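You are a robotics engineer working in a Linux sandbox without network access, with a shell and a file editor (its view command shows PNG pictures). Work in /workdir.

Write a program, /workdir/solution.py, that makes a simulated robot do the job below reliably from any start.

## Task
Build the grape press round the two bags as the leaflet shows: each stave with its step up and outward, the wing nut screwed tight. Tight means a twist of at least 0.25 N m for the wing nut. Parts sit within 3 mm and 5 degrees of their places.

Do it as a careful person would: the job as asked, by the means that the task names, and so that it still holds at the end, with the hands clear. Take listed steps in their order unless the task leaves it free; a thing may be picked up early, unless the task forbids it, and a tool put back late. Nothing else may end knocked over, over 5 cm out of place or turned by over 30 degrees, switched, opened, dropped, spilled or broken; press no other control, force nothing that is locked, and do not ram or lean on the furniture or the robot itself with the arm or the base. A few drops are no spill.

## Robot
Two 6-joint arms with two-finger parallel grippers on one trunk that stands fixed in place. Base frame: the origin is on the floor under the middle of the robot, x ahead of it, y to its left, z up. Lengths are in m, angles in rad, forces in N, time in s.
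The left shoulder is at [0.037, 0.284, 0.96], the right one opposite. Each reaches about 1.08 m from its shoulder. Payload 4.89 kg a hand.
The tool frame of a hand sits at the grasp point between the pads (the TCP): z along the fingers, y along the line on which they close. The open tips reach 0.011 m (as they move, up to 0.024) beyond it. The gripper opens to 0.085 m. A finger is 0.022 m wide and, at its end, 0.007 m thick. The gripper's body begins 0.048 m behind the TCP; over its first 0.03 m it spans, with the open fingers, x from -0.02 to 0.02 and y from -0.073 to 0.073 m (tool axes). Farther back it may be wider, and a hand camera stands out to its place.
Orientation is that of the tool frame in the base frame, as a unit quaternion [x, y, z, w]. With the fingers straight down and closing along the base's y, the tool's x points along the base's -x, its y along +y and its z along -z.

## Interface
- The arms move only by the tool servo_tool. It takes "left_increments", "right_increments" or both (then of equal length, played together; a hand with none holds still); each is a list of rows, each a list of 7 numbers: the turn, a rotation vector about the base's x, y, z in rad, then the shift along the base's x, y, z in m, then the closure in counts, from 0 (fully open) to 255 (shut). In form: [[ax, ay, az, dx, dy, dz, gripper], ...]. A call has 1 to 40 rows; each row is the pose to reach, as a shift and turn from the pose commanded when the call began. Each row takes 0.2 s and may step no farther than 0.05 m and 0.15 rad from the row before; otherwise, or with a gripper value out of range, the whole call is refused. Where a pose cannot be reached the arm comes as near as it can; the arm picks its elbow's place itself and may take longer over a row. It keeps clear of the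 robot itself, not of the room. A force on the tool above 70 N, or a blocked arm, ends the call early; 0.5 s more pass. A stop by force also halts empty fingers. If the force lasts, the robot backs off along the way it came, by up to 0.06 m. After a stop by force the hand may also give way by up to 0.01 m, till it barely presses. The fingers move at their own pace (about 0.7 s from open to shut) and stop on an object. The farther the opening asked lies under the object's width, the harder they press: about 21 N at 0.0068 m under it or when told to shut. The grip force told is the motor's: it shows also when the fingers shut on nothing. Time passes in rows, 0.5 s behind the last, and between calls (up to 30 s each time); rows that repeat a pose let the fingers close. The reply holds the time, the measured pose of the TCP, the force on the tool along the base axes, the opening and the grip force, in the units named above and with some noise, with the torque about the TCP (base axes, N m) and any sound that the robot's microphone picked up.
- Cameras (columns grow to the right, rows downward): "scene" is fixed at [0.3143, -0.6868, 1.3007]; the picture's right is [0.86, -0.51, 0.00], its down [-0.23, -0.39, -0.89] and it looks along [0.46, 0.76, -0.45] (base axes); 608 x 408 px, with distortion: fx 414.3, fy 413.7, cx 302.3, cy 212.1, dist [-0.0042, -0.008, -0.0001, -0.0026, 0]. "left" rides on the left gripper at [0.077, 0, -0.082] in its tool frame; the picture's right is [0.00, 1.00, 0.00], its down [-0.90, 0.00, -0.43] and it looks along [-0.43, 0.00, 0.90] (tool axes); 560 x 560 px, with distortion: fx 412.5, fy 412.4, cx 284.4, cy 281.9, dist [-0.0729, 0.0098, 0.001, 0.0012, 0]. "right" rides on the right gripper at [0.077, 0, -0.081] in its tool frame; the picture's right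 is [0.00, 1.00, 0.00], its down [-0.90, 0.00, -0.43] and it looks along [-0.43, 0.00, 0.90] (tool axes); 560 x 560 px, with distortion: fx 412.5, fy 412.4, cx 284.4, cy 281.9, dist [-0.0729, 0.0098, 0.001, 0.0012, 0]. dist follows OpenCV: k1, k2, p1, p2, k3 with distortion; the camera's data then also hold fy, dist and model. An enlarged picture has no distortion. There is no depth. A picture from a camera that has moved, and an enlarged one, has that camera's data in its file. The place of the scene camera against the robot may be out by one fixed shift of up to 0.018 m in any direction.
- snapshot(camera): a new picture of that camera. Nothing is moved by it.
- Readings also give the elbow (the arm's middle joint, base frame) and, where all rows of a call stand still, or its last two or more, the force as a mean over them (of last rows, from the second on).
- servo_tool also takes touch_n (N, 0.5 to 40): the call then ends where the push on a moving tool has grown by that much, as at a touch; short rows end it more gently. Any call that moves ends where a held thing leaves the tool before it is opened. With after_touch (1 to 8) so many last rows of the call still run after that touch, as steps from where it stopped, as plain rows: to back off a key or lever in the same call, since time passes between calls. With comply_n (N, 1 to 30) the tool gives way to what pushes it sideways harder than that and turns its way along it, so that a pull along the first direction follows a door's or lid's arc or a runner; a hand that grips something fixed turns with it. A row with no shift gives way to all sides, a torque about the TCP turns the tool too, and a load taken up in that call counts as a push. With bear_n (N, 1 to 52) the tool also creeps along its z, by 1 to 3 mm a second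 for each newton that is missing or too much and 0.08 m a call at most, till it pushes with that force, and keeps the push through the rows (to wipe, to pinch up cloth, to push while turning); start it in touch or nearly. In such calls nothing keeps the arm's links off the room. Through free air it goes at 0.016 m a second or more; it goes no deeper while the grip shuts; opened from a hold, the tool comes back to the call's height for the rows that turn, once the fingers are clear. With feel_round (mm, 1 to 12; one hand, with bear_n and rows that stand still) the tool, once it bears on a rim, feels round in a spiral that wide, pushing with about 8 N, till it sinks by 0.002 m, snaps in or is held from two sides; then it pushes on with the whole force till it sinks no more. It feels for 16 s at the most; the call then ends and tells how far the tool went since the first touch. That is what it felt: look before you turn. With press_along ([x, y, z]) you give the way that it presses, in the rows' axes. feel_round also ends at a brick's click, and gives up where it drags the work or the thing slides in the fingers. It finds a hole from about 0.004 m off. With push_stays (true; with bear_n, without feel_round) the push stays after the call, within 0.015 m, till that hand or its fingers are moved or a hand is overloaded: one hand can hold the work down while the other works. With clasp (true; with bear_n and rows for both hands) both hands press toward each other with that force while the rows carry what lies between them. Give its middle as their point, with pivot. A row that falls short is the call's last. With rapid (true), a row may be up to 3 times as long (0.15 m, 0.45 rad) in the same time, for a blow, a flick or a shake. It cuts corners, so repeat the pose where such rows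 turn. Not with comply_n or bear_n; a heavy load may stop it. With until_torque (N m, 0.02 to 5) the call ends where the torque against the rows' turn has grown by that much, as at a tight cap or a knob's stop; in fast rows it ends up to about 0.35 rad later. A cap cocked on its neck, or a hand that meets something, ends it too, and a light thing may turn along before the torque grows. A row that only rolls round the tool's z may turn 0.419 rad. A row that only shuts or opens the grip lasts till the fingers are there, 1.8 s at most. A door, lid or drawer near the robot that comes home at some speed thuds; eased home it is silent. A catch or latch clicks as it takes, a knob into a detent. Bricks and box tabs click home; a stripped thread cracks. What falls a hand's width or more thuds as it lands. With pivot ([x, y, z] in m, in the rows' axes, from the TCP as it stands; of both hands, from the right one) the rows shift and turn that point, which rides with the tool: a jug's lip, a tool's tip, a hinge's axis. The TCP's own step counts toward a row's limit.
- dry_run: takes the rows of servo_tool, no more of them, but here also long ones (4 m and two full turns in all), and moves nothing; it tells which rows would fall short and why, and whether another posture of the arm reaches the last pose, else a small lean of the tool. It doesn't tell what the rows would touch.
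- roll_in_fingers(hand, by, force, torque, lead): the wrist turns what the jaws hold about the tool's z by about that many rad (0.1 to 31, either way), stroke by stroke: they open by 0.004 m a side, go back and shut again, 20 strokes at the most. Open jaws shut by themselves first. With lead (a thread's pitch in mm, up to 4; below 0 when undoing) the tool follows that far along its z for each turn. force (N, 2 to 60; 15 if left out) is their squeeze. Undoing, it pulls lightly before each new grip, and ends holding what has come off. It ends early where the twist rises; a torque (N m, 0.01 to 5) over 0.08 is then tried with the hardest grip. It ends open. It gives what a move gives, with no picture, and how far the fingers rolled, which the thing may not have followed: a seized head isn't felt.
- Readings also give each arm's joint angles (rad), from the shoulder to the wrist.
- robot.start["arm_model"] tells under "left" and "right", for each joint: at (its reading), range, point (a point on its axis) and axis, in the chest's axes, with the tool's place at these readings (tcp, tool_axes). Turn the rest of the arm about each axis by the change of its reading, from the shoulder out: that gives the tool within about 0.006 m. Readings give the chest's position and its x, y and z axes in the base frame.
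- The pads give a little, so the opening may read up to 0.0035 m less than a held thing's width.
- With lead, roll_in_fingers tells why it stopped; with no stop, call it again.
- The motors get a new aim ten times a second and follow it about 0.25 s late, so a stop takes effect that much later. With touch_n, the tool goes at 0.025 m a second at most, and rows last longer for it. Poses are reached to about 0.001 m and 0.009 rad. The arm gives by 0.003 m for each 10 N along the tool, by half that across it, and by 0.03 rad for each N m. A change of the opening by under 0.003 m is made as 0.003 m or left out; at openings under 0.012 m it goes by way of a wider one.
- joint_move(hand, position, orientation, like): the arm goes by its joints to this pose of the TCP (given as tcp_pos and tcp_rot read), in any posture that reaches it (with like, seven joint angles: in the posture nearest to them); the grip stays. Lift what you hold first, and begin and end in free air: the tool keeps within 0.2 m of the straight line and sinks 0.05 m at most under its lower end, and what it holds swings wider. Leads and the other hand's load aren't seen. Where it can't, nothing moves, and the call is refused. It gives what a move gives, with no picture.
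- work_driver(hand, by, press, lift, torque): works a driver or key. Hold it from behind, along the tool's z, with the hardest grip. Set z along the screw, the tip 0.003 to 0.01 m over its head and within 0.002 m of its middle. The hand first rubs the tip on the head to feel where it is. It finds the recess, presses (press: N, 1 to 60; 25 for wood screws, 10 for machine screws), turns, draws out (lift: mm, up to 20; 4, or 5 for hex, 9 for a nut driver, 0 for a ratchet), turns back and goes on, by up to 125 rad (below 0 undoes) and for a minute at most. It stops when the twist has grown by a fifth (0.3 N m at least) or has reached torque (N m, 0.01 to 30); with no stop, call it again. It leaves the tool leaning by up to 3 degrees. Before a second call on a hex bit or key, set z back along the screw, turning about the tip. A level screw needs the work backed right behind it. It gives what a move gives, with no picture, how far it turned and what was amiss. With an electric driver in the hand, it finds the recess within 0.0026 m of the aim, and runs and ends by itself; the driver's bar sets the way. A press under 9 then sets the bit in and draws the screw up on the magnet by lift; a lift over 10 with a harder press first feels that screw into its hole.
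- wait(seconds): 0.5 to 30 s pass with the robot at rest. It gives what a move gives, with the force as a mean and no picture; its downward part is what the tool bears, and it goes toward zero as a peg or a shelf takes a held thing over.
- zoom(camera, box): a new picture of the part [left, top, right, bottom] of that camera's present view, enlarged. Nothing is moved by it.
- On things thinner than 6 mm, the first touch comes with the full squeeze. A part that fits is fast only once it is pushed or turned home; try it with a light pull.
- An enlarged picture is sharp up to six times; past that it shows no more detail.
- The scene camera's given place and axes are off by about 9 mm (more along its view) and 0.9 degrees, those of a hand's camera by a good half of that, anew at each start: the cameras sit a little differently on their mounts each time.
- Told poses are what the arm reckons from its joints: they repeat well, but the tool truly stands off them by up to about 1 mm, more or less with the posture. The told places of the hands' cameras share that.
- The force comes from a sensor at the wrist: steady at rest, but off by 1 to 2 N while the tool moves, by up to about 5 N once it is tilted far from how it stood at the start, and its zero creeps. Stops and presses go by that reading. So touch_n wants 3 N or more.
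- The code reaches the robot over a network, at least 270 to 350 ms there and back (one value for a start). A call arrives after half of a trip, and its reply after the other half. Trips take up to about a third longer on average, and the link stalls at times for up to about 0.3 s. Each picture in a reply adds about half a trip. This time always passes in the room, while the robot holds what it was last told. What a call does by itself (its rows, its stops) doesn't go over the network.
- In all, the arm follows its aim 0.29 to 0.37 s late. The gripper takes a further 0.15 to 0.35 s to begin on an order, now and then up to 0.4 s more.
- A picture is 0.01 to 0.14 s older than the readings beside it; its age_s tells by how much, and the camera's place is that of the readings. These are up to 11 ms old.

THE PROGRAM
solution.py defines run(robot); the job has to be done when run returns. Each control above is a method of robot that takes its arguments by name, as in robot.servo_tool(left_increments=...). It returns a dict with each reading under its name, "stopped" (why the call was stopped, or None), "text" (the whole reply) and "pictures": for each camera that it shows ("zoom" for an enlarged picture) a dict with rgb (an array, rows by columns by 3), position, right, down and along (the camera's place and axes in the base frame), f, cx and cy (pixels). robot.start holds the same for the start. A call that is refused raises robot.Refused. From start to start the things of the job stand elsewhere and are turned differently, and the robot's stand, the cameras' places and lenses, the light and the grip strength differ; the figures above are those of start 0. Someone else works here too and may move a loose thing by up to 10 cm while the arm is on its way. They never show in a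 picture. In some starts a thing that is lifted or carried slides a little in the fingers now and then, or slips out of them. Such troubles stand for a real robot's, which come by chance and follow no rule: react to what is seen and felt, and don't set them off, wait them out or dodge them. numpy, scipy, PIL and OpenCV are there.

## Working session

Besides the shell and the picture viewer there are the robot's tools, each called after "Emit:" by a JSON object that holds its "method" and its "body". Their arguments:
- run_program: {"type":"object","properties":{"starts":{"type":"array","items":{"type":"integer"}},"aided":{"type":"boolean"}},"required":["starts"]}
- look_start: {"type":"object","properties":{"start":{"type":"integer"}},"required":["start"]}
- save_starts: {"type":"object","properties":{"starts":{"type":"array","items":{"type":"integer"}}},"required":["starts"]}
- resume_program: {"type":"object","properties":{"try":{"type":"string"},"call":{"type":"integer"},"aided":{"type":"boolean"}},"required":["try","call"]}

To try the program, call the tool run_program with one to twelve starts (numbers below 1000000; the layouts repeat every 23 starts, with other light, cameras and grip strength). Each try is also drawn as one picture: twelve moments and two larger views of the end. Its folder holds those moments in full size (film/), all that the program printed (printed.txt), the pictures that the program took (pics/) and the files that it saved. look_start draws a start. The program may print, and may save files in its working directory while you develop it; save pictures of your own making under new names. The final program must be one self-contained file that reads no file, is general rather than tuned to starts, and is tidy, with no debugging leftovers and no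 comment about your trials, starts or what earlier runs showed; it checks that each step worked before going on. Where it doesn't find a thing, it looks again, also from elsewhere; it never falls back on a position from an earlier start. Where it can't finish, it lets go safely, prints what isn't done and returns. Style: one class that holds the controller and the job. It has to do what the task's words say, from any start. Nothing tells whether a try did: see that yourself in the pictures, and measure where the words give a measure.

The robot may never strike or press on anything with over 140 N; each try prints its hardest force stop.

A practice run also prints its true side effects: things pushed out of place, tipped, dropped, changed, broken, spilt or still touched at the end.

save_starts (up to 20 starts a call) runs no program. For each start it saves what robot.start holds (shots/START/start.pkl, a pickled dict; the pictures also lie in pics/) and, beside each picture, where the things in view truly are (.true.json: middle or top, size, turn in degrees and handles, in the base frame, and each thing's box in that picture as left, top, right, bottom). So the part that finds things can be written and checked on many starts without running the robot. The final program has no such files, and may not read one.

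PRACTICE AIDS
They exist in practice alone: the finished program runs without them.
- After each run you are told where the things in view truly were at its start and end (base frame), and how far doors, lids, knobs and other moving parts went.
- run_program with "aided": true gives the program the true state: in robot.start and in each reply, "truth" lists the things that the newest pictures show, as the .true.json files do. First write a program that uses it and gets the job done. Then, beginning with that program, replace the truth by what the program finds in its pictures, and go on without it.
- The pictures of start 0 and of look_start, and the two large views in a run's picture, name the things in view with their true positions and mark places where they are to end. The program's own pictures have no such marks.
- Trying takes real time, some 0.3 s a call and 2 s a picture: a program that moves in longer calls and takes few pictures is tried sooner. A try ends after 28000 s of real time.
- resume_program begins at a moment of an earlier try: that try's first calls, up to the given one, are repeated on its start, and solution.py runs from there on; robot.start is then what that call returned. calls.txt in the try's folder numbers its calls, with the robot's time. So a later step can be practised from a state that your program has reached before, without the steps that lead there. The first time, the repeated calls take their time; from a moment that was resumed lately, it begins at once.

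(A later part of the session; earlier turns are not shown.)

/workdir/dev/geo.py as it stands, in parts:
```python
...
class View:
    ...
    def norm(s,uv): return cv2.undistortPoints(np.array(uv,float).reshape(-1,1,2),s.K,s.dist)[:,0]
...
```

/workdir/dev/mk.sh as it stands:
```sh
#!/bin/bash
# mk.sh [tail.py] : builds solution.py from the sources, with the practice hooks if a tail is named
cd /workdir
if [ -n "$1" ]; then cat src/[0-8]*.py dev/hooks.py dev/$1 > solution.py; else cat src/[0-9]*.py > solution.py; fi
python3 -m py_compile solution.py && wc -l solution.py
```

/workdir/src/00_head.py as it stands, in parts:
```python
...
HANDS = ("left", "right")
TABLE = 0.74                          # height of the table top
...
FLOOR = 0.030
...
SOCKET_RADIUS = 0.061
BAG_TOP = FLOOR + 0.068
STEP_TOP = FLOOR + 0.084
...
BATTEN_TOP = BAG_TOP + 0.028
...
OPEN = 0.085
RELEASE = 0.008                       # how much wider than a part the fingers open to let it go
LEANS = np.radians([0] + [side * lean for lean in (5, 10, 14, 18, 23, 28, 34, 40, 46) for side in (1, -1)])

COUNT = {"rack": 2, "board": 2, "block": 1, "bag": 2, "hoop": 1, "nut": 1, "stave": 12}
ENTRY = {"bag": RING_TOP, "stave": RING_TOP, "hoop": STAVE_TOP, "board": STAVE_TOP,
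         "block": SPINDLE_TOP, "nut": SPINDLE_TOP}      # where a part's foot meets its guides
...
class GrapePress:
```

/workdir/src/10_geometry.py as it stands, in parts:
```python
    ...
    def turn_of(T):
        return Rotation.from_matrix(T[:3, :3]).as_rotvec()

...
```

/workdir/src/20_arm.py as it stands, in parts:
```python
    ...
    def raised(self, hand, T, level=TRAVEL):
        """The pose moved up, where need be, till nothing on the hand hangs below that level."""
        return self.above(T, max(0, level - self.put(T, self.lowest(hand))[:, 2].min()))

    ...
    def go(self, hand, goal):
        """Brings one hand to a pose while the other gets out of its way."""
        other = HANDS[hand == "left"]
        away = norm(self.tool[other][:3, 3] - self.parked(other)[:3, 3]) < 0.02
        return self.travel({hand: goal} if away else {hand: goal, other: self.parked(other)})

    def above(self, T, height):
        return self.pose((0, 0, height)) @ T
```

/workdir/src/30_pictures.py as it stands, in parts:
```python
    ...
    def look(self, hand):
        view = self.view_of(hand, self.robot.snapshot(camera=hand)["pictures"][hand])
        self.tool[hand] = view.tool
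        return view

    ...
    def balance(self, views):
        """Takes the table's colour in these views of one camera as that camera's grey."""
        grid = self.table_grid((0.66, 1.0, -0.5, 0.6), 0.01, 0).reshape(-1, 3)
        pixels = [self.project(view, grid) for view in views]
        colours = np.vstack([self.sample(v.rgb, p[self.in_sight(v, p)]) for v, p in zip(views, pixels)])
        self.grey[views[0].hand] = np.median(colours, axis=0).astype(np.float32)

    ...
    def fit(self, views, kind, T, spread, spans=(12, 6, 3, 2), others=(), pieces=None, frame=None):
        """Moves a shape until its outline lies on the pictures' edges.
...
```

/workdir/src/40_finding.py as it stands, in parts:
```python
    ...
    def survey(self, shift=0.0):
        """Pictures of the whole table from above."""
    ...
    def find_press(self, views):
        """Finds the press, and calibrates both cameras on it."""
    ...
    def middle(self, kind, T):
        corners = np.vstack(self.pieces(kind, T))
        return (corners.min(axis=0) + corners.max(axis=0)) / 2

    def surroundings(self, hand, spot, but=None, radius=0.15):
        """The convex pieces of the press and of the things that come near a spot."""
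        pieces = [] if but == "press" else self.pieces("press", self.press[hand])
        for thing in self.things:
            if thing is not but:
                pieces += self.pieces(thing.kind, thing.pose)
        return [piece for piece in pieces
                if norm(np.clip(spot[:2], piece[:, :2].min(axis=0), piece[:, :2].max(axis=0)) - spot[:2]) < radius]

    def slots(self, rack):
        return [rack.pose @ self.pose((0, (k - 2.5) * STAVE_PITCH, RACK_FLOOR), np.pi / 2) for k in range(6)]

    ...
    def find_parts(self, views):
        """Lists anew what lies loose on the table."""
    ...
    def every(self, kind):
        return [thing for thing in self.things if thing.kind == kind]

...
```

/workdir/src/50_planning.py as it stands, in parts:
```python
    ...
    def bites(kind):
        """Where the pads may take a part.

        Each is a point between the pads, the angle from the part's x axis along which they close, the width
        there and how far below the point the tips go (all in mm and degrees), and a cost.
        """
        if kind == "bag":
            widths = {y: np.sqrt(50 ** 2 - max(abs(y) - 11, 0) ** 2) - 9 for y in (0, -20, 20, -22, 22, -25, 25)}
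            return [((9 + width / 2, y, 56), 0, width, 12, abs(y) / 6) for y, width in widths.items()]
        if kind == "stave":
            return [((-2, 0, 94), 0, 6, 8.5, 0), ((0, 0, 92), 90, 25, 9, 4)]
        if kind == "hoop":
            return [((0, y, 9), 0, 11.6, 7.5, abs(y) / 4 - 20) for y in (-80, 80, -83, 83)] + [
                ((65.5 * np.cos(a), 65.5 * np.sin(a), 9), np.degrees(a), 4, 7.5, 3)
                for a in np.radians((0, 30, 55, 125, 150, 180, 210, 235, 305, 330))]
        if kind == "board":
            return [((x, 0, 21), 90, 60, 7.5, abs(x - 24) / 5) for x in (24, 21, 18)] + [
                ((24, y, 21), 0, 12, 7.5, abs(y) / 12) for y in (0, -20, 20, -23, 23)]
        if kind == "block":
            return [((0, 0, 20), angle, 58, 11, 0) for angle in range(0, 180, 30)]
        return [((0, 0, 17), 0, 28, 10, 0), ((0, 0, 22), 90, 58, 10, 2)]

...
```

```bash
cd /workdir; python3 - <<'EOF'
s=open('src/00_head.py').read()
s=s.replace("RELEASE = 0.008 ","RELEASE = 0.005 ").replace("(5, 10, 14, 18, 23, 28, 34, 40, 46)","(4, 7, 10, 14, 18, 23, 28, 34, 40, 46)")
open('src/00_head.py','w').write(s)
s=open('src/50_planning.py').read()
s=s.replace("for y in (0, -20, 20, -22, 22, -25, 25)}","for y in (0, -22, 22, -24, 24)}")
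s=s.replace("for x in (24, 21, 18)]","for x in (24, 20)]").replace("for y in (0, -20, 20, -23, 23)]","for y in (0, -18, 18, -20, 20)]")
open('src/50_planning.py','w').write(s)
EOF
cd dev; python3 tight.py | grep board | cut -c1-130; python3 pl.py | grep -v 'block\|nut'
```

```text
board (24, 0, 21, 60) -28:-2.2t0 -23:-1.5t1 -18:-0.7t1 -14:-0.0t1 -10:0.7t1 -7:0.8t1 -4:0.8t1 0:-1.0s10 4:-5.2s10 7:-5.5s10 10:-6.
board (20, 0, 21, 60) -28:-1.2t1 -23:-0.2t1 -18:1.3t1 -14:2.0t1 -10:2.7t1 -7:2.8t1 -4:-0.7s10 0:-4.9s10 4:-5.4s10 7:-5.1s10 10:-6.
board (24, 0, 21, 12) -28:-4.2s1 -23:-5.3s2 -18:-5.7s2 -14:-5.7s2 -10:-5.4s2 -7:-5.3s2 -4:-5.4s2 0:-5.8s2 4:-5.4s2 7:-5.3s2 10:-5.
board (24, 18, 21, 12) -28:0.1t1 -23:1.1t1 -18:2.0t1 -14:2.8t1 -10:2.7s2 -7:0.9s2 -4:-1.2s3 0:-3.9s3 4:-5.8s2 7:-5.8s2 10:-5.8s2 1
board (24, 20, 21, 12) -28:-0.9t1 -23:0.1t1 -18:1.0t1 -14:1.8t1 -10:2.5t1 -7:2.8s2 -4:0.7s3 0:-2.5s3 4:-4.5s2 7:-5.8s2 10:-5.9s2 1
0 [0.7904 0.1482]
    bag[0.9  0.02] left cost 8.5 bite [29. 24. 56.] w39/59 lean 10/7 slant 7 maxx 0.987 0.5s
    bag[ 0.91 -0.11] right cost 6.6 bite [29. 24. 56.] w39/59 lean 7/7 slant -0 maxx 0.932 0.2s
    hoop[0.91 0.52] left cost 2.2 bite [ 0. 80.  9.] w12/32 lean 0/0 slant -0 maxx 0.968 0.3s
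    board[ 0.65 -0.01] left cost 3.6 bite [20. -0. 21.] w60/80 lean 7/7 slant -0 maxx 0.751 0.7s
    board[ 0.72 -0.33] right cost 5.2 bite [24. 20. 21.] w12/32 lean 10/10 slant -0 maxx 0.857 0.2s
1 [0.7909 0.0503]
    bag[ 0.92 -0.36] right cost 6.2 bite [ 29. -24.  56.] w39/59 lean 7/7 slant -0 maxx 0.980 0.7s
    bag[ 0.83 -0.1 ] right cost 6.7 bite [ 29. -24.  56.] w39/59 lean 7/7 slant -0 maxx 0.953 0.2s
    hoop[1.01 0.39] left cost 5.1 bite [ 0. 80.  9.] w12/32 lean 8/4 slant 7 maxx 1.062 0.4s
    board[ 0.66 -0.15] left cost 4.0 bite [20. -0. 21.] w60/80 lean 7/7 slant -0 maxx 0.776 0.8s
    board[ 0.78 -0.42] right cost 3.9 bite [20.  0. 21.] w60/80 lean 7/7 slant -0 maxx 0.845 0.2s
2 [0.7898 0.0498]
    bag[ 0.85 -0.39] right cost 6.4 bite [ 29. -24.  56.] w39/59 lean 7/7 slant 0 maxx 0.984 0.6s
    bag[0.98 0.02] right cost 8.9 bite [29. 24. 56.] w39/59 lean 23/23 slant -0 maxx 0.986 0.1s
    hoop[0.93 0.44] left cost 2.1 bite [-0. 80.  9.] w12/32 lean 0/0 slant 0 maxx 0.939 0.3s
    board[ 0.7 -0.3] right cost 4.6 bite [ 24. -20.  21.] w12/32 lean 10/10 slant 0 maxx 0.812 0.4s
    board[ 0.98 -0.19] right cost 5.1 bite [24. 18. 21.] w12/32 lean 14/14 slant -0 maxx 1.008 0.2s
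3 [0.79   0.1493]
    bag[ 0.82 -0.02] left cost 6.2 bite [ 29. -24.  56.] w39/59 lean 7/7 slant -0 maxx 0.858 0.6s
    bag[ 1.03 -0.27] right cost 7.5 bite [29. 24. 56.] w39/59 lean 14/14 slant -0 maxx 1.033 0.1s
    hoop[0.96 0.49] left cost 2.1 bite [-0. 80.  9.] w12/32 lean 0/0 slant 0 maxx 0.947 0.3s
    board[0.67 0.09] left cost 3.7 bite [20. -0. 21.] w60/80 lean 7/7 slant -0 maxx 0.742 0.8s
    board[ 0.74 -0.34] right cost 4.7 bite [20.  0. 21.] w60/80 lean 7/7 slant -0 maxx 0.846 0.2s
4 [0.7903 0.0996]
    bag[ 0.91 -0.17] right cost 6.2 bite [ 29. -24.  56.] w39/59 lean 7/7 slant 0 maxx 0.919 0.6s
    bag[ 0.85 -0.35] right cost 5.9 bite [29. 24. 56.] w39/59 lean 7/7 slant -0 maxx 0.869 0.2s
    hoop[1.06 0.4 ] left cost 2.7 bite [ 0. 80.  9.] w12/32 lean 10/10 slant 0 maxx 1.032 0.3s
    board[ 0.67 -0.24] left cost 4.4 bite [20.  0. 21.] w60/80 lean 7/7 slant -0 maxx 0.742 1.0s
    board[ 0.85 -0.  ] left cost 11.1 bite [ 24. -18.  21.] w12/32 lean 17/10 slant -14 maxx 0.924 2.0s
5 [0.7905 0.1501]
    bag[ 0.95 -0.13] right cost 7.7 bite [ 29. -24.  56.] w39/59 lean 18/18 slant -0 maxx 1.015 0.5s
    bag[0.94 0.03] left cost 10.1 bite [29. 24. 56.] w39/59 lean 19/18 slant -7 maxx 1.017 0.1s
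    hoop[0.85 0.43] left cost 2.1 bite [ 0. 80.  9.] w12/32 lean 0/0 slant -0 maxx 0.917 0.3s
    board[0.7  0.09] left cost 4.5 bite [24. 20. 21.] w12/32 lean 7/7 slant -0 maxx 0.743 1.2s
    board[ 0.73 -0.33] right cost 4.7 bite [20.  0. 21.] w60/80 lean 7/7 slant 0 maxx 0.787 0.2s
6 [ 0.7905 -0.0497]
    bag[ 0.63 -0.1 ] right cost 5.7 bite [ 29. -24.  56.] w39/59 lean 7/7 slant 0 maxx 0.726 0.8s
    bag[ 0.96 -0.11] right cost 8.2 bite [ 29. -24.  56.] w39/59 lean 10/7 slant -7 maxx 0.977 0.2s
    hoop[0.94 0.1 ] left cost 3.2 bite [ 0. 80.  9.] w12/32 lean 4/4 slant 0 maxx 1.013 0.3s
    board[ 0.65 -0.48] right cost 3.4 bite [20.  0. 21.] w60/80 lean 7/7 slant -0 maxx 0.771 0.6s
    board[ 0.93 -0.25] right cost 4.9 bite [ 24. -18.  21.] w12/32 lean 10/10 slant 0 maxx 0.978 0.5s
7 [0.7898 0.0503]
    bag[ 0.9  -0.41] right cost 6.8 bite [ 29. -24.  56.] w39/59 lean 7/7 slant 0 maxx 1.026 0.6s
    bag[ 0.98 -0.22] right cost 6.1 bite [29. 22. 56.] w40/60 lean 7/7 slant -0 maxx 0.994 0.1s
    hoop[1.02 0.27] left cost 2.6 bite [-0. 80.  9.] w12/32 lean 7/7 slant 0 maxx 1.005 0.3s
    board[ 0.66 -0.27] left cost 4.4 bite [20.  0. 21.] w60/80 lean 7/7 slant 0 maxx 0.738 1.6s
    board[ 0.71 -0.04] left cost 3.5 bite [20.  0. 21.] w60/80 lean 7/7 slant -0 maxx 0.742 0.8s
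8 [0.7899 0.0498]
    bag[ 1.02 -0.4 ] NONE 0.5s
    bag[ 1.03 -0.06] right cost 16.2 bite [29. 24. 56.] w39/59 lean 31/28 slant -14 maxx 1.050 0.1s
    hoop[0.94 0.37] left cost 2.3 bite [ 0. 80.  9.] w12/32 lean 0/0 slant 0 maxx 0.999 0.3s
    board[ 0.71 -0.12] left cost 4.3 bite [20. -0. 21.] w60/80 lean 7/7 slant 0 maxx 0.808 1.2s
    board[ 0.93 -0.26] right cost 4.9 bite [24. 20. 21.] w12/32 lean 7/7 slant 0 maxx 1.007 0.2s
10 [0.79   0.0991]
    bag[ 0.99 -0.13] right cost 6.9 bite [ 29. -24.  56.] w39/59 lean 10/10 slant -0 maxx 1.003 0.6s
    bag[0.96 0.04] NONE 0.1s
    hoop[0.95 0.23] left cost 2.3 bite [ 0. 80.  9.] w12/32 lean 0/0 slant 0 maxx 1.007 0.3s
    board[ 0.72 -0.18] left cost 4.6 bite [24. 20. 21.] w12/32 lean 7/7 slant 0 maxx 0.803 0.6s
    board[ 0.75 -0.36] right cost 3.3 bite [20.  0. 21.] w60/80 lean 10/10 slant 0 maxx 0.778 0.1s
11 [0.7889 0.0487]
    bag[ 0.88 -0.31] right cost 6.9 bite [ 29. -24.  56.] w39/59 lean 7/7 slant -0 maxx 0.985 0.6s
    bag[ 0.96 -0.08] left cost 13.8 bite [29. 24. 56.] w39/59 lean 35/34 slant 7 maxx 1.022 0.1s
    hoop[1.03 0.31] left cost 2.3 bite [ 0. 80.  9.] w12/32 lean 4/4 slant -0 maxx 1.009 0.3s
    board[ 0.74 -0.17] left cost 4.9 bite [20.  0. 21.] w60/80 lean 7/7 slant 0 maxx 0.809 1.0s
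    board[ 0.81 -0.39] right cost 3.9 bite [20.  0. 21.] w60/80 lean 7/7 slant 0 maxx 0.839 0.2s
13 [0.7903 0.0492]
    bag[ 0.88 -0.34] right cost 6.2 bite [ 29. -24.  56.] w39/59 lean 7/7 slant -0 maxx 0.970 0.6s
    bag[ 0.96 -0.04] left cost 7.9 bite [ 29. -24.  56.] w39/59 lean 18/18 slant 0 maxx 0.967 0.1s
    hoop[1.   0.38] left cost 1.9 bite [-0. 80.  9.] w12/32 lean 0/0 slant -0 maxx 0.979 0.3s
    board[ 0.84 -0.44] right cost 4.8 bite [ 24. -20.  21.] w12/32 lean 7/7 slant -0 maxx 0.874 0.5s
    board[ 0.68 -0.39] right cost 4.5 bite [24. 20. 21.] w12/32 lean 10/10 slant -0 maxx 0.775 0.3s
14 [0.7904 0.1506]
    bag[ 0.97 -0.21] right cost 7.4 bite [ 29. -24.  56.] w39/59 lean 14/14 slant -0 maxx 0.979 1.1s
    bag[ 0.76 -0.11] right cost 13.2 bite [29. 24. 56.] w39/51 lean 15/7 slant -14 maxx 0.780 1.0s
    hoop[0.99 0.42] left cost 4.5 bite [  0. -80.   9.] w12/32 lean 7/0 slant -7 maxx 1.046 0.3s
    board[0.65 0.24] left cost 3.4 bite [20.  0. 21.] w60/80 lean 7/7 slant -0 maxx 0.769 0.7s
    board[ 0.84 -0.24] right cost 4.7 bite [20. -0. 21.] w60/80 lean 7/7 slant 0 maxx 0.913 0.1s
18 [0.7907 0.0504]
    bag[ 0.82 -0.35] right cost 5.9 bite [ 29. -24.  56.] w39/59 lean 7/7 slant -0 maxx 0.839 0.5s
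    bag[0.98 0.12] left cost 6.5 bite [ 29. -24.  56.] w39/59 lean 10/10 slant 0 maxx 0.983 0.1s
    hoop[0.95 0.36] left cost 2.0 bite [ 0. 80.  9.] w12/32 lean 0/0 slant 0 maxx 0.935 0.3s
    board[ 0.63 -0.42] right cost 4.4 bite [ 24. -20.  21.] w12/32 lean 10/10 slant 0 maxx 0.721 0.4s
    board[ 0.99 -0.03] right cost 11.5 bite [24. 18. 21.] w12/32 lean 17/10 slant -14 maxx 1.007 0.5s
19 [0.7898 0.0495]
    bag[ 0.92 -0.04] right cost 6.6 bite [ 29. -24.  56.] w39/59 lean 7/7 slant 0 maxx 0.932 0.6s
    bag[ 1.04 -0.27] right cost 13.6 bite [29. 24. 56.] w39/59 lean 15/7 slant -14 maxx 1.071 0.2s
    hoop[1.01 0.41] left cost 2.2 bite [ 0. 80.  9.] w12/32 lean 4/4 slant 0 maxx 0.983 0.3s
    board[ 0.7  -0.06] left cost 4.7 bite [24. 20. 21.] w12/32 lean 7/7 slant -0 maxx 0.739 1.5s
    board[ 0.84 -0.41] right cost 4.1 bite [20.  0. 21.] w60/80 lean 7/7 slant -0 maxx 0.916 0.2s
```

```bash
cd /workdir; cat > src/60_handling.py <<'EOF'
    # ------------------------------------------------------------------ taking and setting down

    def feel_to(self, hand, goals, step=0.005, touch=6):
        """Moves slowly through these poses; ends early at a touch."""
        return self.play({hand: self.way(hand, goals, step)}, touch_n=touch)

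    def let_go(self, hand, opening, rise=0.045):
        """Opens the fingers and draws them straight up."""
        self.held[hand] = None
        way = self.way(hand, [self.above(self.tool[hand], rise)], 0.012)
        self.play({hand: [opening, opening] + way})

    def holding(self, hand):
        width = self.held[hand].hold.width
        return max(width - 0.0055, 0.0007) < self.width[hand] < width + 0.0035

    def take(self, plan):
        """Looks at the part once more from close by, grips it and lifts it."""
        hand, part, hold = plan.hand, plan.part, plan.hold
        top = np.vstack(self.pieces(part.kind, part.pose))[:, 2].max()
        self.opening[hand] = plan.opening
        self.go(hand, self.raised(hand, part.pose @ hold.approach, max(top + 0.03, TABLE + 0.08)))
        pose, support = self.best_fit([self.look(hand)], part.kind, part.pose, (0,), part, 0.004, (16, 10, 6, 3, 2))
        shift, part.pose = norm(self.middle(part.kind, pose) - self.middle(part.kind, part.pose)), pose
        if support < 0.45 or shift > 0.006:
            return False
        goal = pose @ hold.approach
        self.feel_to(hand, [self.raised(hand, goal, top + 0.012), goal])
        if norm(self.tool[hand][:3, 3] - goal[:3, 3]) > 0.004:
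            self.let_go(hand, plan.opening)
            return False
        self.play({hand: [0.0]})
        # The pads centre the part and bring it in line; along them it stays as it was.
        missed = inv(goal) @ self.tool[hand]
        missed = self.pose(missed[:3, 3] * (1, 0, 1), turn=self.turn_of(missed) * (0, 1, 0))
        self.held[hand] = Record(part=part, hold=hold, seat=inv(hold.grip @ missed))
        if self.holding(hand):
            self.play({hand: self.way(hand, [self.above(self.tool[hand], 0.03)], 0.008)})
        if not self.holding(hand):
            self.let_go(hand, plan.opening)
        return self.held[hand] is not None

    def sight_held(self, hand, view):
        """Sees how the part sits in the fingers: it may have slid along the pads, or swung between them."""
        held = self.held[hand]
        part, T = held.part, view.tool @ held.seat
        frame = view.tool.copy()
        frame[:3, 3] = (T @ held.hold.bite)[:3, 3]
        others = self.surroundings(hand, frame[:3, 3], part)
        T, support = self.fit([view], part.kind, T, (0.001, 0.0005, 0.002, 0.01, 0.04, 0.01), (16, 10, 5, 3, 2),
                              others, frame=frame)
        held.seat = inv(view.tool) @ T
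        return support

    def sight_press(self, hand, view):
        """The press's pose as this view has it, which spares a held part the errors of the camera and the arm."""
        held = self.held[hand]
        others = self.surroundings(hand, self.press[hand][:3, 3], "press", 0.2, held and held.part)
        others += self.pieces(held.part.kind, view.tool @ held.seat) if held else []
        T, support = self.fit([view], "press", self.press[hand], (0.001, 0.001, 1e-5, 1e-5, 1e-5, 0.002), (4, 2, 1.5), others)
        return T if support > 0.4 else self.press[hand]

    def set_down(self, plan):
        """Brings the held part to its place, lowers it into its guides and lets it go."""
        hand, part, place = plan.hand, plan.part, plan.place
        held, press = self.held[hand], self.press[hand]
        entry = max(ENTRY[part.kind] - place[2, 3], 0)

        def goal(height):
            return self.above(press @ place @ inv(held.seat), height)

        self.go(hand, self.raised(hand, goal(entry + 0.02)))
        if not self.holding(hand):
            self.let_go(hand, plan.opening, 0)
            return False
        self.sight_held(hand, self.look(hand))
        self.feel_to(hand, [self.raised(hand, goal(entry + 0.02)), goal(entry + 0.005)])
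        for _ in range(3):
            view = self.look(hand)
            self.sight_held(hand, view)
            press = self.sight_press(hand, view)
            self.play({hand: self.way(hand, [goal(entry + 0.003), goal(entry - 0.004)], 0.002)
                       + self.way(hand, [goal(-0.0015)], 0.005, start=goal(entry - 0.004))}, touch_n=8)
            if self.tool[hand][2, 3] - goal(0)[2, 3] < 0.005:
                break
            self.feel_to(hand, [goal(entry + 0.005)], touch=25)
        part.pose = press @ place
        self.let_go(hand, max(plan.hold.width + RELEASE, 0.013))
        return True

    def seated(self, hand, part, place):
        """Whether a picture shows the part at its place."""
        view = self.look(hand)
        goal = self.sight_press(hand, view) @ place
        others = self.surroundings(hand, goal[:3, 3], part)
        T, support = self.fit([view], part.kind, goal, (0.002, 0.002, 0.001, 0.02, 0.02, 0.05), (6, 4, 2), others)
        return support, inv(goal) @ T

EOF
python3 - <<'EOF'
s=open('/workdir/src/40_finding.py').read()
a=s.index('    def surroundings('); b=s.index('    def slots(')
s=s[:a]+'''    def surroundings(self, hand, spot, but=None, radius=0.15, with_press=True):
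        """The convex pieces that come near a spot: of the press, and of all things but one."""
        pieces = self.pieces("press", self.press[hand]) if with_press else []
        for thing in self.things:
            if thing is not but:
                pieces += self.pieces(thing.kind, thing.pose)
        return [piece for piece in pieces
                if norm(np.clip(spot[:2], piece[:, :2].min(axis=0), piece[:, :2].max(axis=0)) - spot[:2]) < radius]

'''+s[b:]
open('/workdir/src/40_finding.py','w').write(s)
s=open('/workdir/src/60_handling.py').read()
s=s.replace('''self.press[hand][:3, 3], "press", 0.2, held and held.part)''','''self.press[hand][:3, 3], held and held.part, 0.2, with_press=False)''')
open('/workdir/src/60_handling.py','w').write(s)
EOF
cat > src/70_job.py <<'EOF'
    # ------------------------------------------------------------------ the job

    def choose(self, kind, places):
        """The part and the plan for the first of these places, leaving parts that suit the later ones."""
        parts = [thing for thing in self.every(kind) if not thing.placed]
        holds = [self.holds(part) for part in parts]
        costs = np.full((len(parts), len(places)), 50.0)
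        for i, part in enumerate(parts):
            crowding = 2 * np.exp((0.1 - norm((part.pose - self.press["left"])[:2, 3])) / 0.04)
            for j, alike in enumerate(places):
                options = self.options(part, alike, holds[i])
                costs[i, j] = (options[0][0] if options else 50) + crowding * j
        totals = []
        for i in range(len(parts)):
            rest = np.delete(costs, i, axis=0)[:, 1:]
            totals.append(costs[i, 0] + rest[linear_sum_assignment(rest)].sum())
        for i in np.argsort(totals):
            plan = self.plan(parts[i], places[0], holds[i])
            if plan:
                return plan

    def install(self, kind, places):
        plan = self.choose(kind, places)
        if plan and self.take(plan) and self.set_down(plan):
            self.seated(plan.hand, plan.part, plan.place)
            plan.part.placed = True
            return True
        return False

    def steps(self):
        """The leaflet's steps: a kind of part and its places in the press, each with the poses that are alike."""
        def sides(height):
            return [self.pose((0, 0, height), yaw) for yaw in (0, np.pi)]

        def any_turn(height):
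            return [self.pose((0, 0, height), yaw) for yaw in np.arange(6) * np.pi / 3]

        sockets = [self.pose(yaw=(k - 3) * np.pi / 6) @ self.pose((SOCKET_RADIUS, 0, FLOOR)) for k in range(12)]
        return [("bag", [[T] for T in sides(FLOOR)]), ("stave", [[T] for T in sockets]), ("hoop", [sides(STEP_TOP)]),
                ("board", [[T] for T in sides(BAG_TOP)]), ("block", [any_turn(BATTEN_TOP)])]

EOF
cat > dev/hooks.py <<'EOF'

import pickle, time, re
np.set_printoptions(precision=1, suppress=True, linewidth=190)
LOG = open('log.txt', 'w', buffering=1)
def log(*a): print(*a, file=LOG)
def six(T): return 'd%s r%s' % (np.round(T[:3, 3] * 1000, 1), np.round(np.degrees(GrapePress.turn_of(T)), 1))
class Spy:
    def __init__(s, robot): s.r, s.start, s.Refused, s.n = robot, robot.start, robot.Refused, 0
    def __getattr__(s, name):
        def call(**k):
            s.n += 1
            return getattr(s.r, name)(**k)
        return call
class Dev(GrapePress):
    shots = 0
    def __init__(self, robot): GrapePress.__init__(self, Spy(robot))
    def state(self): return dict(err=self.mount_error, press=self.press, grey=self.grey, things=self.things, held=self.held, opening=self.opening, calibrated=self.calibrated, mount=self.mount)
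    def restore(self, d):
        self.mount_error, self.press, self.grey, self.things, self.held, self.opening, self.calibrated, self.mount = (d[k] for k in 'err press grey things held opening calibrated mount'.split())
    def view_of(self, hand, picture):
        v = GrapePress.view_of(self, hand, picture)
        v.n = self.robot.n if self.robot.n else -1 - Dev.shots; Dev.shots += 1
        pickle.dump(dict(hand=hand, pic=picture, width=self.width[hand], **self.state()), open('v%03d.pkl' % v.n, 'wb'))
        return v
    def play(self, ways, **o):
        last = {h: [g for g in w if not np.isscalar(g)][-1:] for h, w in ways.items()}
        out = GrapePress.play(self, ways, **o); r = self.reading
        for h, g in last.items():
            log('  #%d %.1fs' % (self.robot.n, r['time_s']), h[0], o or '', 'z%.1f' % (self.tool[h][2, 3] * 1000 - 740),
                'miss %s %s' % (np.round((self.tool[h] - g[0])[:3, 3] * 1000, 1), np.round(np.degrees(self.turn_of(self.tool[h] @ inv(g[0]))), 1)) if g else '',
                'F', np.round(r[h + '_wrist_force'], 1), 'T', np.round(np.array(r[h + '_wrist_torque']) * 100), 'w%.1f' % (r[h + '_width'] * 1000), out or '',
                *[l for l in r['text'].split('\n') if re.search('sound|hear|thud|click|crack|short', l)])
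        return out
    def take(self, p):
        pickle.dump(self.state(), open('s%03d.pkl' % self.robot.n, 'wb'))
        G = p.part.pose @ p.hold.approach
        log('TAKE #%d' % self.robot.n, p.part.kind, np.round(p.part.pose[:2, 3] * 1000), p.hand, 'cost %.1f' % p.cost, 'bite', np.round(p.hold.bite[:3, 3] * 1000), 'lean %.0f slant %.0f' % (np.degrees(np.arccos(min(1, -G[2, 2]))), np.degrees(np.arcsin(G[2, 1]))), 'to', six(p.place))
        before = p.part.pose; ok = GrapePress.take(self, p)
        log('  took', ok, 'moved', six(inv(before) @ p.part.pose), 'support %.2f' % self.sup)
        return ok
    def best_fit(self, *a, **k):
        T, self.sup = GrapePress.best_fit(self, *a, **k); return T, self.sup
    def sight_held(self, hand, view):
        h = self.held[hand]; B = h.seat @ h.hold.bite; old = h.seat; s = GrapePress.sight_held(self, hand, view)
        F = self.pose(B[:3, 3])
        log('  held v%d' % view.n, six(inv(F) @ h.seat @ inv(old) @ F), 'origin', np.round((h.seat - old)[:3, 3] * 1000, 1), 'support %.2f' % s); return s
    def sight_press(self, hand, view):
        T = GrapePress.sight_press(self, hand, view); log('  press v%d' % view.n, six(inv(self.press[hand]) @ T)); return T
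    def seated(self, *a):
        s, D = GrapePress.seated(self, *a); log('  seated %.2f' % s, six(D)); return s, D
EOF
cat > dev/t_job.py <<'EOF'

def run(robot):
    g = Dev(robot)
    views = [g.view_of(h, robot.start['pictures'][h]) for h in HANDS] + g.survey()
    for h in HANDS: g.balance([v for v in views if v.hand == h])
    g.find_press(views); g.find_parts(views[2:])
    log({k: len(g.every(k)) for k in COUNT})
    for kind, places in g.steps():
        if kind == 'stave': places = places[:3]
        if kind == 'hoop': break
        for k in range(len(places)):
            if not g.install(kind, places[k:]):
                print('failed', kind, k); return
EOF
dev/mk.sh t_job.py
```

```text
1005 solution.py
```

Emit:
{"method": "run_program", "body": {"starts": [1,2]}}

```text
start 1: the program ran to its end; ended at 179 s after 78 calls; force stops 0; side effects: none; picture: runs/009_start1/film.png
truly, at the start (base frame, m): grape bag middle [0.83, -0.075, 0.774], turned 2.0 degrees; grape bag middle [0.89, -0.345, 0.774], turned 63.0 degrees; basket stave middle [0.76, 0.403, 0.8], turned -179.0 degrees; basket stave middle [0.76, 0.367, 0.8], turned -179.0 degrees; basket stave middle [0.761, 0.331, 0.8], turned -179.0 degrees; basket stave middle [0.762, 0.295, 0.8], turned -179.0 degrees; basket stave middle [0.762, 0.259, 0.8], turned -179.0 degrees; basket stave middle [0.763, 0.223, 0.8], turned -179.0 degrees; basket stave middle [0.775, -0.135, 0.8], turned 0.0 degrees; basket stave middle [0.775, -0.171, 0.8], turned 0.0 degrees; basket stave middle [0.775, -0.207, 0.8], turned 0.0 degrees; basket stave middle [0.775, -0.243, 0.8], turned 0.0 degrees; basket stave middle [0.775, -0.279, 0.8], turned 0.0 degrees; basket stave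 middle [0.775, -0.315, 0.8], turned 0.0 degrees; iron hoop middle [1.014, 0.386, 0.748], turned -84.0 degrees; half round board middle [0.691, -0.166, 0.754], turned -122.0 degrees
truly, at the end (base frame, m): grape bag middle [0.82, 0.05, 0.808], turned -89.0 degrees; grape bag middle [0.761, 0.049, 0.808], turned 89.0 degrees; basket stave middle [0.76, 0.403, 0.8], turned -179.0 degrees; basket stave middle [0.76, 0.367, 0.8], turned -179.0 degrees; basket stave middle [0.761, 0.331, 0.8], turned -179.0 degrees; basket stave middle [0.762, 0.295, 0.8], turned -179.0 degrees; basket stave middle [0.762, 0.259, 0.8], turned -179.0 degrees; basket stave middle [0.763, 0.223, 0.8], turned -179.0 degrees; basket stave middle [0.775, -0.135, 0.8], turned 0.0 degrees; basket stave middle [0.775, -0.171, 0.8], turned 0.0 degrees; basket stave middle [0.775, -0.207, 0.8], turned 0.0 degrees; basket stave middle [0.79, -0.011, 0.828], turned 0.0 degrees; basket stave middle [0.821, -0.003, 0.828], turned 30.0 degrees; basket stave middle [0.843, 0.02, 0.828], turned 60.0 degrees; iron hoop middle [1.014, 0.386, 0.748], turned -84.0 degrees; half round board middle [0.691, -0.166, 0.754], turned -122.0 degrees

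start 2: the program ran to its end; ended at 174 s after 81 calls; force stops 0; side effects: none; picture: runs/009_start2/film.png
truly, at the start (base frame, m): grape bag middle [0.957, 0.042, 0.774], turned 51.0 degrees; grape bag middle [0.868, -0.363, 0.774], turned -26.0 degrees; basket stave middle [0.775, 0.415, 0.8], turned 180.0 degrees; basket stave middle [0.775, 0.379, 0.8], turned 180.0 degrees; basket stave middle [0.775, 0.343, 0.8], turned 180.0 degrees; basket stave middle [0.775, 0.307, 0.8], turned 180.0 degrees; basket stave middle [0.775, 0.271, 0.8], turned 180.0 degrees; basket stave middle [0.775, 0.235, 0.8], turned 180.0 degrees; basket stave middle [0.791, -0.089, 0.8], turned 0.0 degrees; basket stave middle [0.791, -0.125, 0.8], turned 0.0 degrees; basket stave middle [0.791, -0.161, 0.8], turned 0.0 degrees; basket stave middle [0.79, -0.197, 0.8], turned 0.0 degrees; basket stave middle [0.79, -0.233, 0.8], turned 0.0 degrees; basket stave middle [0.79, -0.269, 0.8], turned 0.0 degrees; iron hoop middle [0.93, 0.44, 0.748], turned -51.0 degrees; half round board middle [0.954, -0.172, 0.754], turned 63.0 degrees
truly, at the end (base frame, m): grape bag middle [0.76, 0.049, 0.808], turned 89.0 degrees; grape bag middle [0.82, 0.05, 0.808], turned -90.0 degrees; basket stave middle [0.775, 0.415, 0.8], turned 180.0 degrees; basket stave middle [0.775, 0.379, 0.8], turned 180.0 degrees; basket stave middle [0.775, 0.343, 0.8], turned 180.0 degrees; basket stave middle [0.775, 0.307, 0.8], turned 180.0 degrees; basket stave middle [0.775, 0.271, 0.8], turned 180.0 degrees; basket stave middle [0.775, 0.235, 0.8], turned 180.0 degrees; basket stave middle [0.791, -0.089, 0.8], turned 0.0 degrees; basket stave middle [0.791, -0.125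, 0.8], turned 0.0 degrees; basket stave middle [0.791, -0.161, 0.8], turned 0.0 degrees; basket stave middle [0.79, -0.011, 0.828], turned 0.0 degrees; basket stave middle [0.82, -0.003, 0.828], turned 30.0 degrees; basket stave middle [0.843, 0.019, 0.828], turned 61.0 degrees; iron hoop middle [0.93, 0.44, 0.748], turned -51.0 degrees; half round board middle [0.954, -0.172, 0.754], turned 63.0 degrees
```

```bash
cd /workdir; tail -n +9 runs/009_start2/log.txt | cut -c1-210; echo; grep -v '#.*s [lr] ' runs/009_start1/log.txt | cut -c1-160
```

```text
  #13 20.0s l {'rapid': True} z259.7 miss [-0.3 -0.6 -0.3] [ 0.2 -0.  -0.1] F [-0.4  0.3 -0.3] T [-5. -5.  0.] w85.1 
  #13 20.0s r {'rapid': True} z359.7 miss [-1.  -1.1 -0.3] [-0.3 -0.   0.1] F [-0.1  0.8 -0.6] T [-10.   0.   0.] w85.1 
  #15 22.9s l {'rapid': True} z215.2 miss [ 0.8 -0.6  0.2] [-0.1  0.2  0. ] F [0.4 0.4 0.4] T [-5.  6.  1.] w85.1 
  #17 25.7s l {'rapid': True} z230.3 miss [-0.1  0.8  0.3] [-0.2 -0.1 -0.3] F [-0.3  0.9 -0.1] T [-15.  -4.  -1.] w85.1 
{'rack': 2, 'board': 2, 'block': 1, 'bag': 2, 'hoop': 1, 'nut': 1, 'stave': 12}
TAKE #18 bag [ 854. -389.] right cost 6.5 bite [ 29. -24.  56.] lean 7 slant 0 to d[ 0.  0. 30.] r[0. 0. 0.]
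  #19 32.5s r {'rapid': True} z110.0 miss [ 0.8  0.2 -0.2] [ 0.   0.3 -0.1] F [ 0.2  0.9 -1.2] T [-11.   5.   2.] w59.1 
  #19 32.5s l {'rapid': True} z360.0 miss [-0.6 -0.2  0. ] [-0.1  0.3 -0.1] F [ 0.   0.8 -0.4] T [-12.   0.  -1.] w85.1 
  #21 36.0s r {'touch_n': 6} z67.4 miss [-0.5 -0.  -0.5] [ 0.1 -0.2  0.1] F [ 0.1  0.  -0.3] T [1. 2. 1.] w59.1 
  #22 38.3s r  z67.6  F [-0.8  0.1 -0.4] T [-2. -1.  1.] w39.5 
  #23 40.1s r  z97.2 miss [ 0.1  0.  -0.4] [-0. -0. -0.] F [-0.7  0.4 -3.3] T [ -6. -12.  -1.] w39.5 
  took True moved d[ 0.2  0.8 -0. ] r[-0.   0.   0.8] support 0.68
  #24 44.1s r {'rapid': True} z263.2 miss [ 0.1 -0.2  0.6] [-0.1  0.  -0.2] F [-0.6  0.3 -2.9] T [ -9. -10.  -2.] w39.5 
  held v25 d[-0.7  0.4  2.2] r[ 0.1 -0.6 -0.4] origin [-1.5  0.2  2.4] support 0.67
  #26 51.4s r {'touch_n': 6} z127.5 miss [ 0.5 -0.6 -0.9] [-0.1 -0.   0.2] F [-0.3  0.8 -1.7] T [-18.  -3.  -1.] w39.5 
  held v27 d[-0.2 -0.   0.2] r[-0.3  0.2  0.1] origin [0.  0.4 0.3] support 0.68
  press v27 d[ 0.   0.3 -0. ] r[-0.  0.  0.]
  #28 54.9s r {'touch_n': 8} z101.9 miss [1.3 0.2 3.2] [ 0.  -0.3  0.1] F [-0.8  0.4  3.6] T [-14.   6.   0.] w39.5 
  #29 57.7s r  z143.3 miss [-0.3 -0.4 -3.6] [ 0.2 -0.   0. ] F [-0.4  1.  -0.7] T [-11.  -3.  -4.] w44.0 
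  press v30 d[ 0.2  0.1 -0. ] r[-0. -0.  0.]
  seated 0.84 d[ 0.7 -0.6  0.5] r[-0.1 -0.3  0.4]
TAKE #30 bag [981.  22.] right cost 8.9 bite [29. 24. 56.] lean 23 slant -0 to d[ 0.  0. 30.] r[  0.   0. 180.]
  #31 62.5s r {'rapid': True} z121.8 miss [ 0.8 -0.5 -0.8] [-0.3  0.2 -0.3] F [-1.1  1.7  0. ] T [-21. -14. -11.] w59.1 
  #33 66.3s r {'touch_n': 6} z68.8 miss [-0.6  0.2 -0.4] [ 0.1 -0.   0.1] F [-1.8  2.2  0.7] T [-30. -20. -16.] w59.1 
  #34 68.5s r  z68.9  F [-0.9  1.8  0.8] T [-18. -23. -13.] w40.0 
  #35 70.2s r  z98.7 miss [-0.1 -0.1 -0.2] [-0.   0.1  0. ] F [-0.6  1.6 -2.2] T [-24.  -4. -11.] w40.0 
  took True moved d[ 1.6 -1.7 -0. ] r[0.  0.  3.8] support 0.62
  #36 73.2s r {'rapid': True} z264.3 miss [-0.4  0.8  0.4] [-0.  -0.1  0.2] F [-0.7  1.4 -3.1] T [-14.  -9.  -7.] w40.0 
  held v37 d[-0.7  0.2  1. ] r[ 0.5  0.7 -0.7] origin [-0.3 -0.4  0.7] support 0.76
  #38 80.5s r {'touch_n': 6} z127.7 miss [ 0.   0.1 -0.3] [ 0.1  0.1 -0.1] F [-0.7  1.9 -2.7] T [-24.  -8.  -5.] w40.0 
  held v39 d[0.2 0.2 0. ] r[ 0.2  0.3 -0.7] origin [ 0.1  0.  -0.1] support 0.77
  press v39 d[ 0.2  0.4 -0. ] r[-0.  -0.   0.1]
  #40 83.4s r {'touch_n': 8} z122.6 miss [-0.4 -1.  24.6] [-0.4 -0.1 -0.1] F [-1.1  2.2 -1.1] T [-24. -11.  -5.] w39.5 stopped in row 7 (right hand): the force on the tool changed by as much as was asked; the c
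  #41 84.7s r {'touch_n': 25} z127.9 miss [-0.5  0.2 -0.1] [-0.1  0.2 -0.1] F [-1.   1.3 -3.7] T [-12. -13.  -8.] w39.5 
  held v42 d[0.2 0.2 0.8] r[ 0.  -0.1 -0.3] origin [-0.1  0.2  0.7] support 0.80
  press v42 d[ 0.2  0.3 -0. ] r[-0.  -0.   0.1]
  #43 88.4s r {'touch_n': 8} z102.7 miss [-0.6  0.1  3.9] [ 0.2 -0.3  0.2] F [-1.3  1.4 -3. ] T [-15. -15.  -9.] w39.5 stopped in row 10 (right hand): the force on the tool changed by as much as was asked; the 
  #44 90.7s r  z147.5 miss [ 0.  -0.1 -0.2] [ 0. -0.  0.] F [-1.   1.4 -0.5] T [-11. -13.  -8.] w44.0 
  press v45 d[ 0.2  0.3 -0. ] r[0. 0. 0.]
  seated 0.84 d[-0.7 -2.3  1.2] r[-0.1  0.4 -0.6]
TAKE #45 stave [ 790. -196.] right cost 2.5 bite [-2.  0. 94.] lean 18 slant 0 to d[  0. -61.  30.] r[  0.   0. -90.]
  #46 94.8s r {'rapid': True} z168.2 miss [-1.2 -0.2 -0.2] [-0.1  0.3 -0.1] F [-0.5  0.6  0.8] T [-8. -1. -2.] w26.0 
  #48 98.5s r {'touch_n': 6} z118.1 miss [ 0.4 -0.5 -0. ] [ 0.2 -0.1  0.4] F [-0.7  0.6  0.9] T [-9. -4. -2.] w26.0 
  #49 100.0s r  z118.0  F [-0.6  0.7  1.2] T [-13.  -2.  -3.] w5.9 
  #50 101.7s r  z147.9 miss [ 0.2  0.3 -0.1] [-0.1  0.  -0.1] F [-0.2  1.2 -0.3] T [-18.  -2.  -6.] w5.9 
  took True moved d[-0.5 -0.7 -0. ] r[ 0.  -0.  -0.4] support 1.00
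  #51 104.6s r {'rapid': True} z307.1 miss [0.1 0.5 0.1] [ 0.  -0.1  0.4] F [-0.8  0.6 -0.3] T [ -8. -10.  -3.] w5.9 
  held v52 d[-0.1  0.6  1.6] r[-0.  -0.6  0. ] origin [-1.1  0.6  1.9] support 0.99
  #53 111.9s r {'touch_n': 6} z172.0 miss [ 0.6 -0.2 -0.1] [ 0.1 -0.1 -0.2] F [0.  0.2 0.8] T [-2.  6. -2.] w5.9 
  held v54 d[ 0.   0.1 -0.3] r[ 0.1  0.2 -0.2] origin [ 0.3 -0.1 -0.4] support 0.98
  press v54 d[ 0.2 -0.2 -0. ] r[0.  0.  0.1]
  #55 116.0s r {'touch_n': 8} z146.0 miss [-0.4  0.2  4.2] [-0.  -0.1 -0.1] F [-0.1  1.2  1.6] T [-16.  -8.  -6.] w5.9 stopped in row 11 (right hand): the force on the tool changed by as much as was asked; the 
  #56 118.4s r  z191.0 miss [-0.1 -0.2  0. ] [0.  0.1 0. ] F [ 0.4  0.6 -0.3] T [-9.  4. -4.] w12.9 
  press v57 d[ 0.2  0.2 -0. ] r[-0.   0.   0.1]
  seated 0.98 d[0.2 1.8 0.7] r[-0.  0.  1.]
TAKE #57 stave [ 790. -232.] right cost 3.0 bite [-2. -0. 94.] lean 10 slant 0 to d[ 30.5 -52.8  30. ] r[  0.   0. -60.]
  #58 121.9s r {'rapid': True} z169.5 miss [-0.2 -0.5 -0.5] [-0.   0.2  0.1] F [-0.6  0.5  0.5] T [-6. -6. -3.] w26.0 
  #60 125.6s r {'touch_n': 6} z117.5 miss [1.  0.1 0. ] [-0.   0.2  0.1] F [-0.7  0.1  0.8] T [-2. -5.  1.] w26.0 
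  #61 127.3s r  z117.6  F [-0.1  1.   0.7] T [-12.   2.  -2.] w5.9 
  #62 129.1s r  z147.5 miss [-0.8  0.  -0.1] [-0.  0.  0.] F [ 0.1  0.1 -0.2] T [-1.  2. -2.] w5.9 
  took True moved d[-0.2 -0.9  0. ] r[0. 0. 0.] support 1.00
  #63 132.0s r {'rapid': True} z306.6 miss [-0.1  0.4 -0. ] [ 0.4 -0.   0.1] F [ 0.   1.1 -0.6] T [-16.   1.  -4.] w5.9 
  held v64 d[-0.   0.7  0.6] r[ 0.  -0.7 -0.1] origin [-1.1  0.7  0.7] support 0.98
  #65 139.3s r {'touch_n': 6} z170.0 miss [ 0.   0.3 -0.7] [-0.   0.   0.2] F [-0.4  1.2  0.2] T [-18.  -4.  -2.] w5.9 
  held v66 d[ 0.1 -0.   0.1] r[ 0.1 -0.   0. ] origin [ 0.  -0.1  0.2] support 0.87
  press v66 d[ 0.   0.1 -0. ] r[-0.  0. -0.]
  #67 143.1s r {'touch_n': 8} z145.5 miss [-0.6 -0.1  4.7] [-0.2 -0.  -0.3] F [-0.3  0.4  0.7] T [-7. -4. -2.] w5.9 stopped in row 10 (right hand): the force on the tool changed by as much as was asked; the com
  #68 145.8s r  z190.5 miss [-0.1 -0.5  0. ] [-0.  0.  0.] F [ 0.3  0.7 -1.4] T [-8.  2. -3.] w12.9 
  press v69 d[-0.  -0.3 -0. ] r[-0.  0. -0.]
  seated 1.00 d[0.4 2.1 0.6] r[ 0.  -0.   0.9]
TAKE #69 stave [ 790. -268.] right cost 3.0 bite [-2.  0. 94.] lean 14 slant 0 to d[ 52.8 -30.5  30. ] r[  0.   0. -30.]
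  #70 149.4s r {'rapid': True} z170.4 miss [-0.2  0.5 -0. ] [-0.1 -0.1  0.1] F [ 0.   1.3 -0.4] T [-19.   0.  -5.] w26.0 
  #72 153.1s r {'touch_n': 6} z118.0 miss [-0.3  0.2  0.1] [ 0.  -0.  -0.2] F [-0.2  0.8  0.3] T [-13.   0.  -2.] w26.0 
  #73 154.6s r  z117.9  F [-0.4  0.9  0.4] T [-13.  -4.  -2.] w5.9 
  #74 156.3s r  z147.7 miss [ 0.   0.3 -0.2] [ 0.  0. -0.] F [-0.4  1.2  0.3] T [-17.  -2.  -6.] w5.9 
  took True moved d[-0.4 -1.   0. ] r[-0.  -0.   0.3] support 0.97
  #75 159.7s r {'rapid': True} z307.5 miss [0.2 0.3 0.6] [0.1 0.  0.1] F [-1.   1.3 -0.5] T [-15. -12.  -7.] w5.9 
  held v76 d[-0.2  0.6  1.2] r[ 0.3 -0.5  0.2] origin [-1.   0.1  1.4] support 0.99
  #77 167.0s r {'touch_n': 6} z170.6 miss [-0.6 -0.1 -1. ] [-0.4  0.4 -0.1] F [-0.6  0.7 -0.5] T [-8. -8. -2.] w5.9 
  held v78 d[ 0.1  0.2 -0.2] r[0.1 0.3 0. ] origin [ 0.7  0.  -0.3] support 0.78
  press v78 d[0.  0.1 0. ] r[ 0.  0. -0.]
  #79 170.9s r {'touch_n': 8} z145.7 miss [-0.5 -0.5  4.3] [-0.1 -0.4  0.2] F [-0.7  0.8  0.4] T [ -8. -12.  -5.] w5.9 stopped in row 11 (right hand): the force on the tool changed by as much as was asked; the 
  #80 173.3s r  z190.4 miss [ 0.1  0.3 -0.3] [-0.  0. -0.] F [-0.8  0.6 -0.2] T [ -7. -10.  -5.] w12.9 
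  press v81 d[ 0.2 -0.1 -0. ] r[-0.  0. -0.]
  seated 0.98 d[0.2 2.2 0.6] r[0.1 0.2 1.5]

{'rack': 2, 'board': 2, 'block': 1, 'bag': 2, 'hoop': 1, 'nut': 1, 'stave': 12}
TAKE #18 bag [ 832. -105.] right cost 6.7 bite [ 29. -24.  56.] lean 7 slant -0 to d[ 0.  0. 30.] r[0. 0. 0.]
  took True moved d[-0.2  2.1 -0. ] r[-0.  0.  1.] support 0.69
  held v25 d[-1.3 -0.1 -0.5] r[0.1 1.8 0.5] origin [ 0.8 -0.1 -1.1] support 0.63
  held v27 d[-0.2 -0.   0. ] r[0.2 0.4 0.1] origin [ 0.3 -0.2 -0.2] support 0.66
  press v27 d[-0.1 -0.2  0. ] r[ 0. -0. -0.]
  press v30 d[-0.1 -0.3 -0. ] r[ 0. -0. -0.]
  seated 0.81 d[ 0.  -0.3  0.8] r[-0.6 -0.1  0.5]
TAKE #30 bag [ 915. -358.] right cost 6.1 bite [29. 24. 56.] lean 7 slant -0 to d[ 0.  0. 30.] r[  0.   0. 180.]
  took True moved d[-0.8 -1.1 -0. ] r[-0.   0.   0.7] support 0.92
  held v37 d[0.5 0.  2. ] r[-0.2 -1.7 -0.3] origin [-1.4  0.3  1.6] support 0.80
  held v39 d[ 0.4 -0.   0.8] r[-0.2 -1.1 -0.1] origin [-0.8  0.2  0.6] support 0.78
  press v39 d[-0.1  0.4 -0. ] r[-0.  0.  0.]
  press v42 d[ 0.   0.5 -0. ] r[-0.  0. -0.]
  seated 0.93 d[ 0.  -1.3  0.5] r[-0.8 -0.8 -0.2]
TAKE #42 stave [ 775. -243.] right cost 2.3 bite [-2.  0. 94.] lean 10 slant 0 to d[  0. -61.  30.] r[  0.   0. -90.]
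  took True moved d[-0.4  0.1  0. ] r[ 0.  -0.   0.5] support 0.97
  held v49 d[-0.2  0.5  0.2] r[ 0.1 -0.4  0.1] origin [-0.8  0.5  0.3] support 0.99
  held v51 d[-0.1 -0.1  0.1] r[-0.1  0.  -0.1] origin [0.  0.  0.1] support 0.97
  press v51 d[0.2 0.1 0. ] r[ 0. -0.  0.]
  press v54 d[0.4 0.1 0. ] r[ 0. -0.  0.]
  seated 0.98 d[0.2 1.5 0.9] r[-0.3 -0.2 -0.5]
TAKE #54 stave [ 775. -279.] right cost 2.8 bite [-2. -0. 94.] lean 10 slant 0 to d[ 30.5 -52.8  30. ] r[  0.   0. -60.]
  took True moved d[-0.3  0.1  0. ] r[ 0.  -0.   0.1] support 0.99
  held v61 d[0.3 0.4 0. ] r[-0.  -0.6  0.1] origin [-0.6  0.5  0.2] support 0.99
  held v63 d[-0.1 -0.   0.2] r[-0.1 -0.2 -0.1] origin [-0.5  0.1  0.2] support 0.97
  press v63 d[0.5 0.3 0. ] r[ 0. -0. -0.]
  press v66 d[0.3 0.4 0. ] r[ 0.  0. -0.]
  seated 0.99 d[0.5 2.3 0.6] r[-0.  -0.1 -0. ]
TAKE #66 stave [ 775. -315.] right cost 2.8 bite [-2.  0. 94.] lean 10 slant 0 to d[ 52.8 -30.5  30. ] r[  0.   0. -30.]
  took True moved d[-0.3  0.4  0. ] r[ 0.  -0.  -0.1] support 0.97
  held v73 d[-0.1  0.4  2.1] r[-0.1 -0.3  0. ] origin [-0.6  0.6  2.1] support 0.99
  held v75 d[-0.1  0.1  0.1] r[-0.  0. -0.] origin [-0.   0.1  0.1] support 0.96
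  press v75 d[-0.   0.4  0. ] r[0. 0. 0.]
  press v78 d[0.  0.4 0. ] r[-0.  0.  0.]
  seated 0.99 d[0.2 2.5 0.6] r[ 0.1 -0.2  0.3]
```

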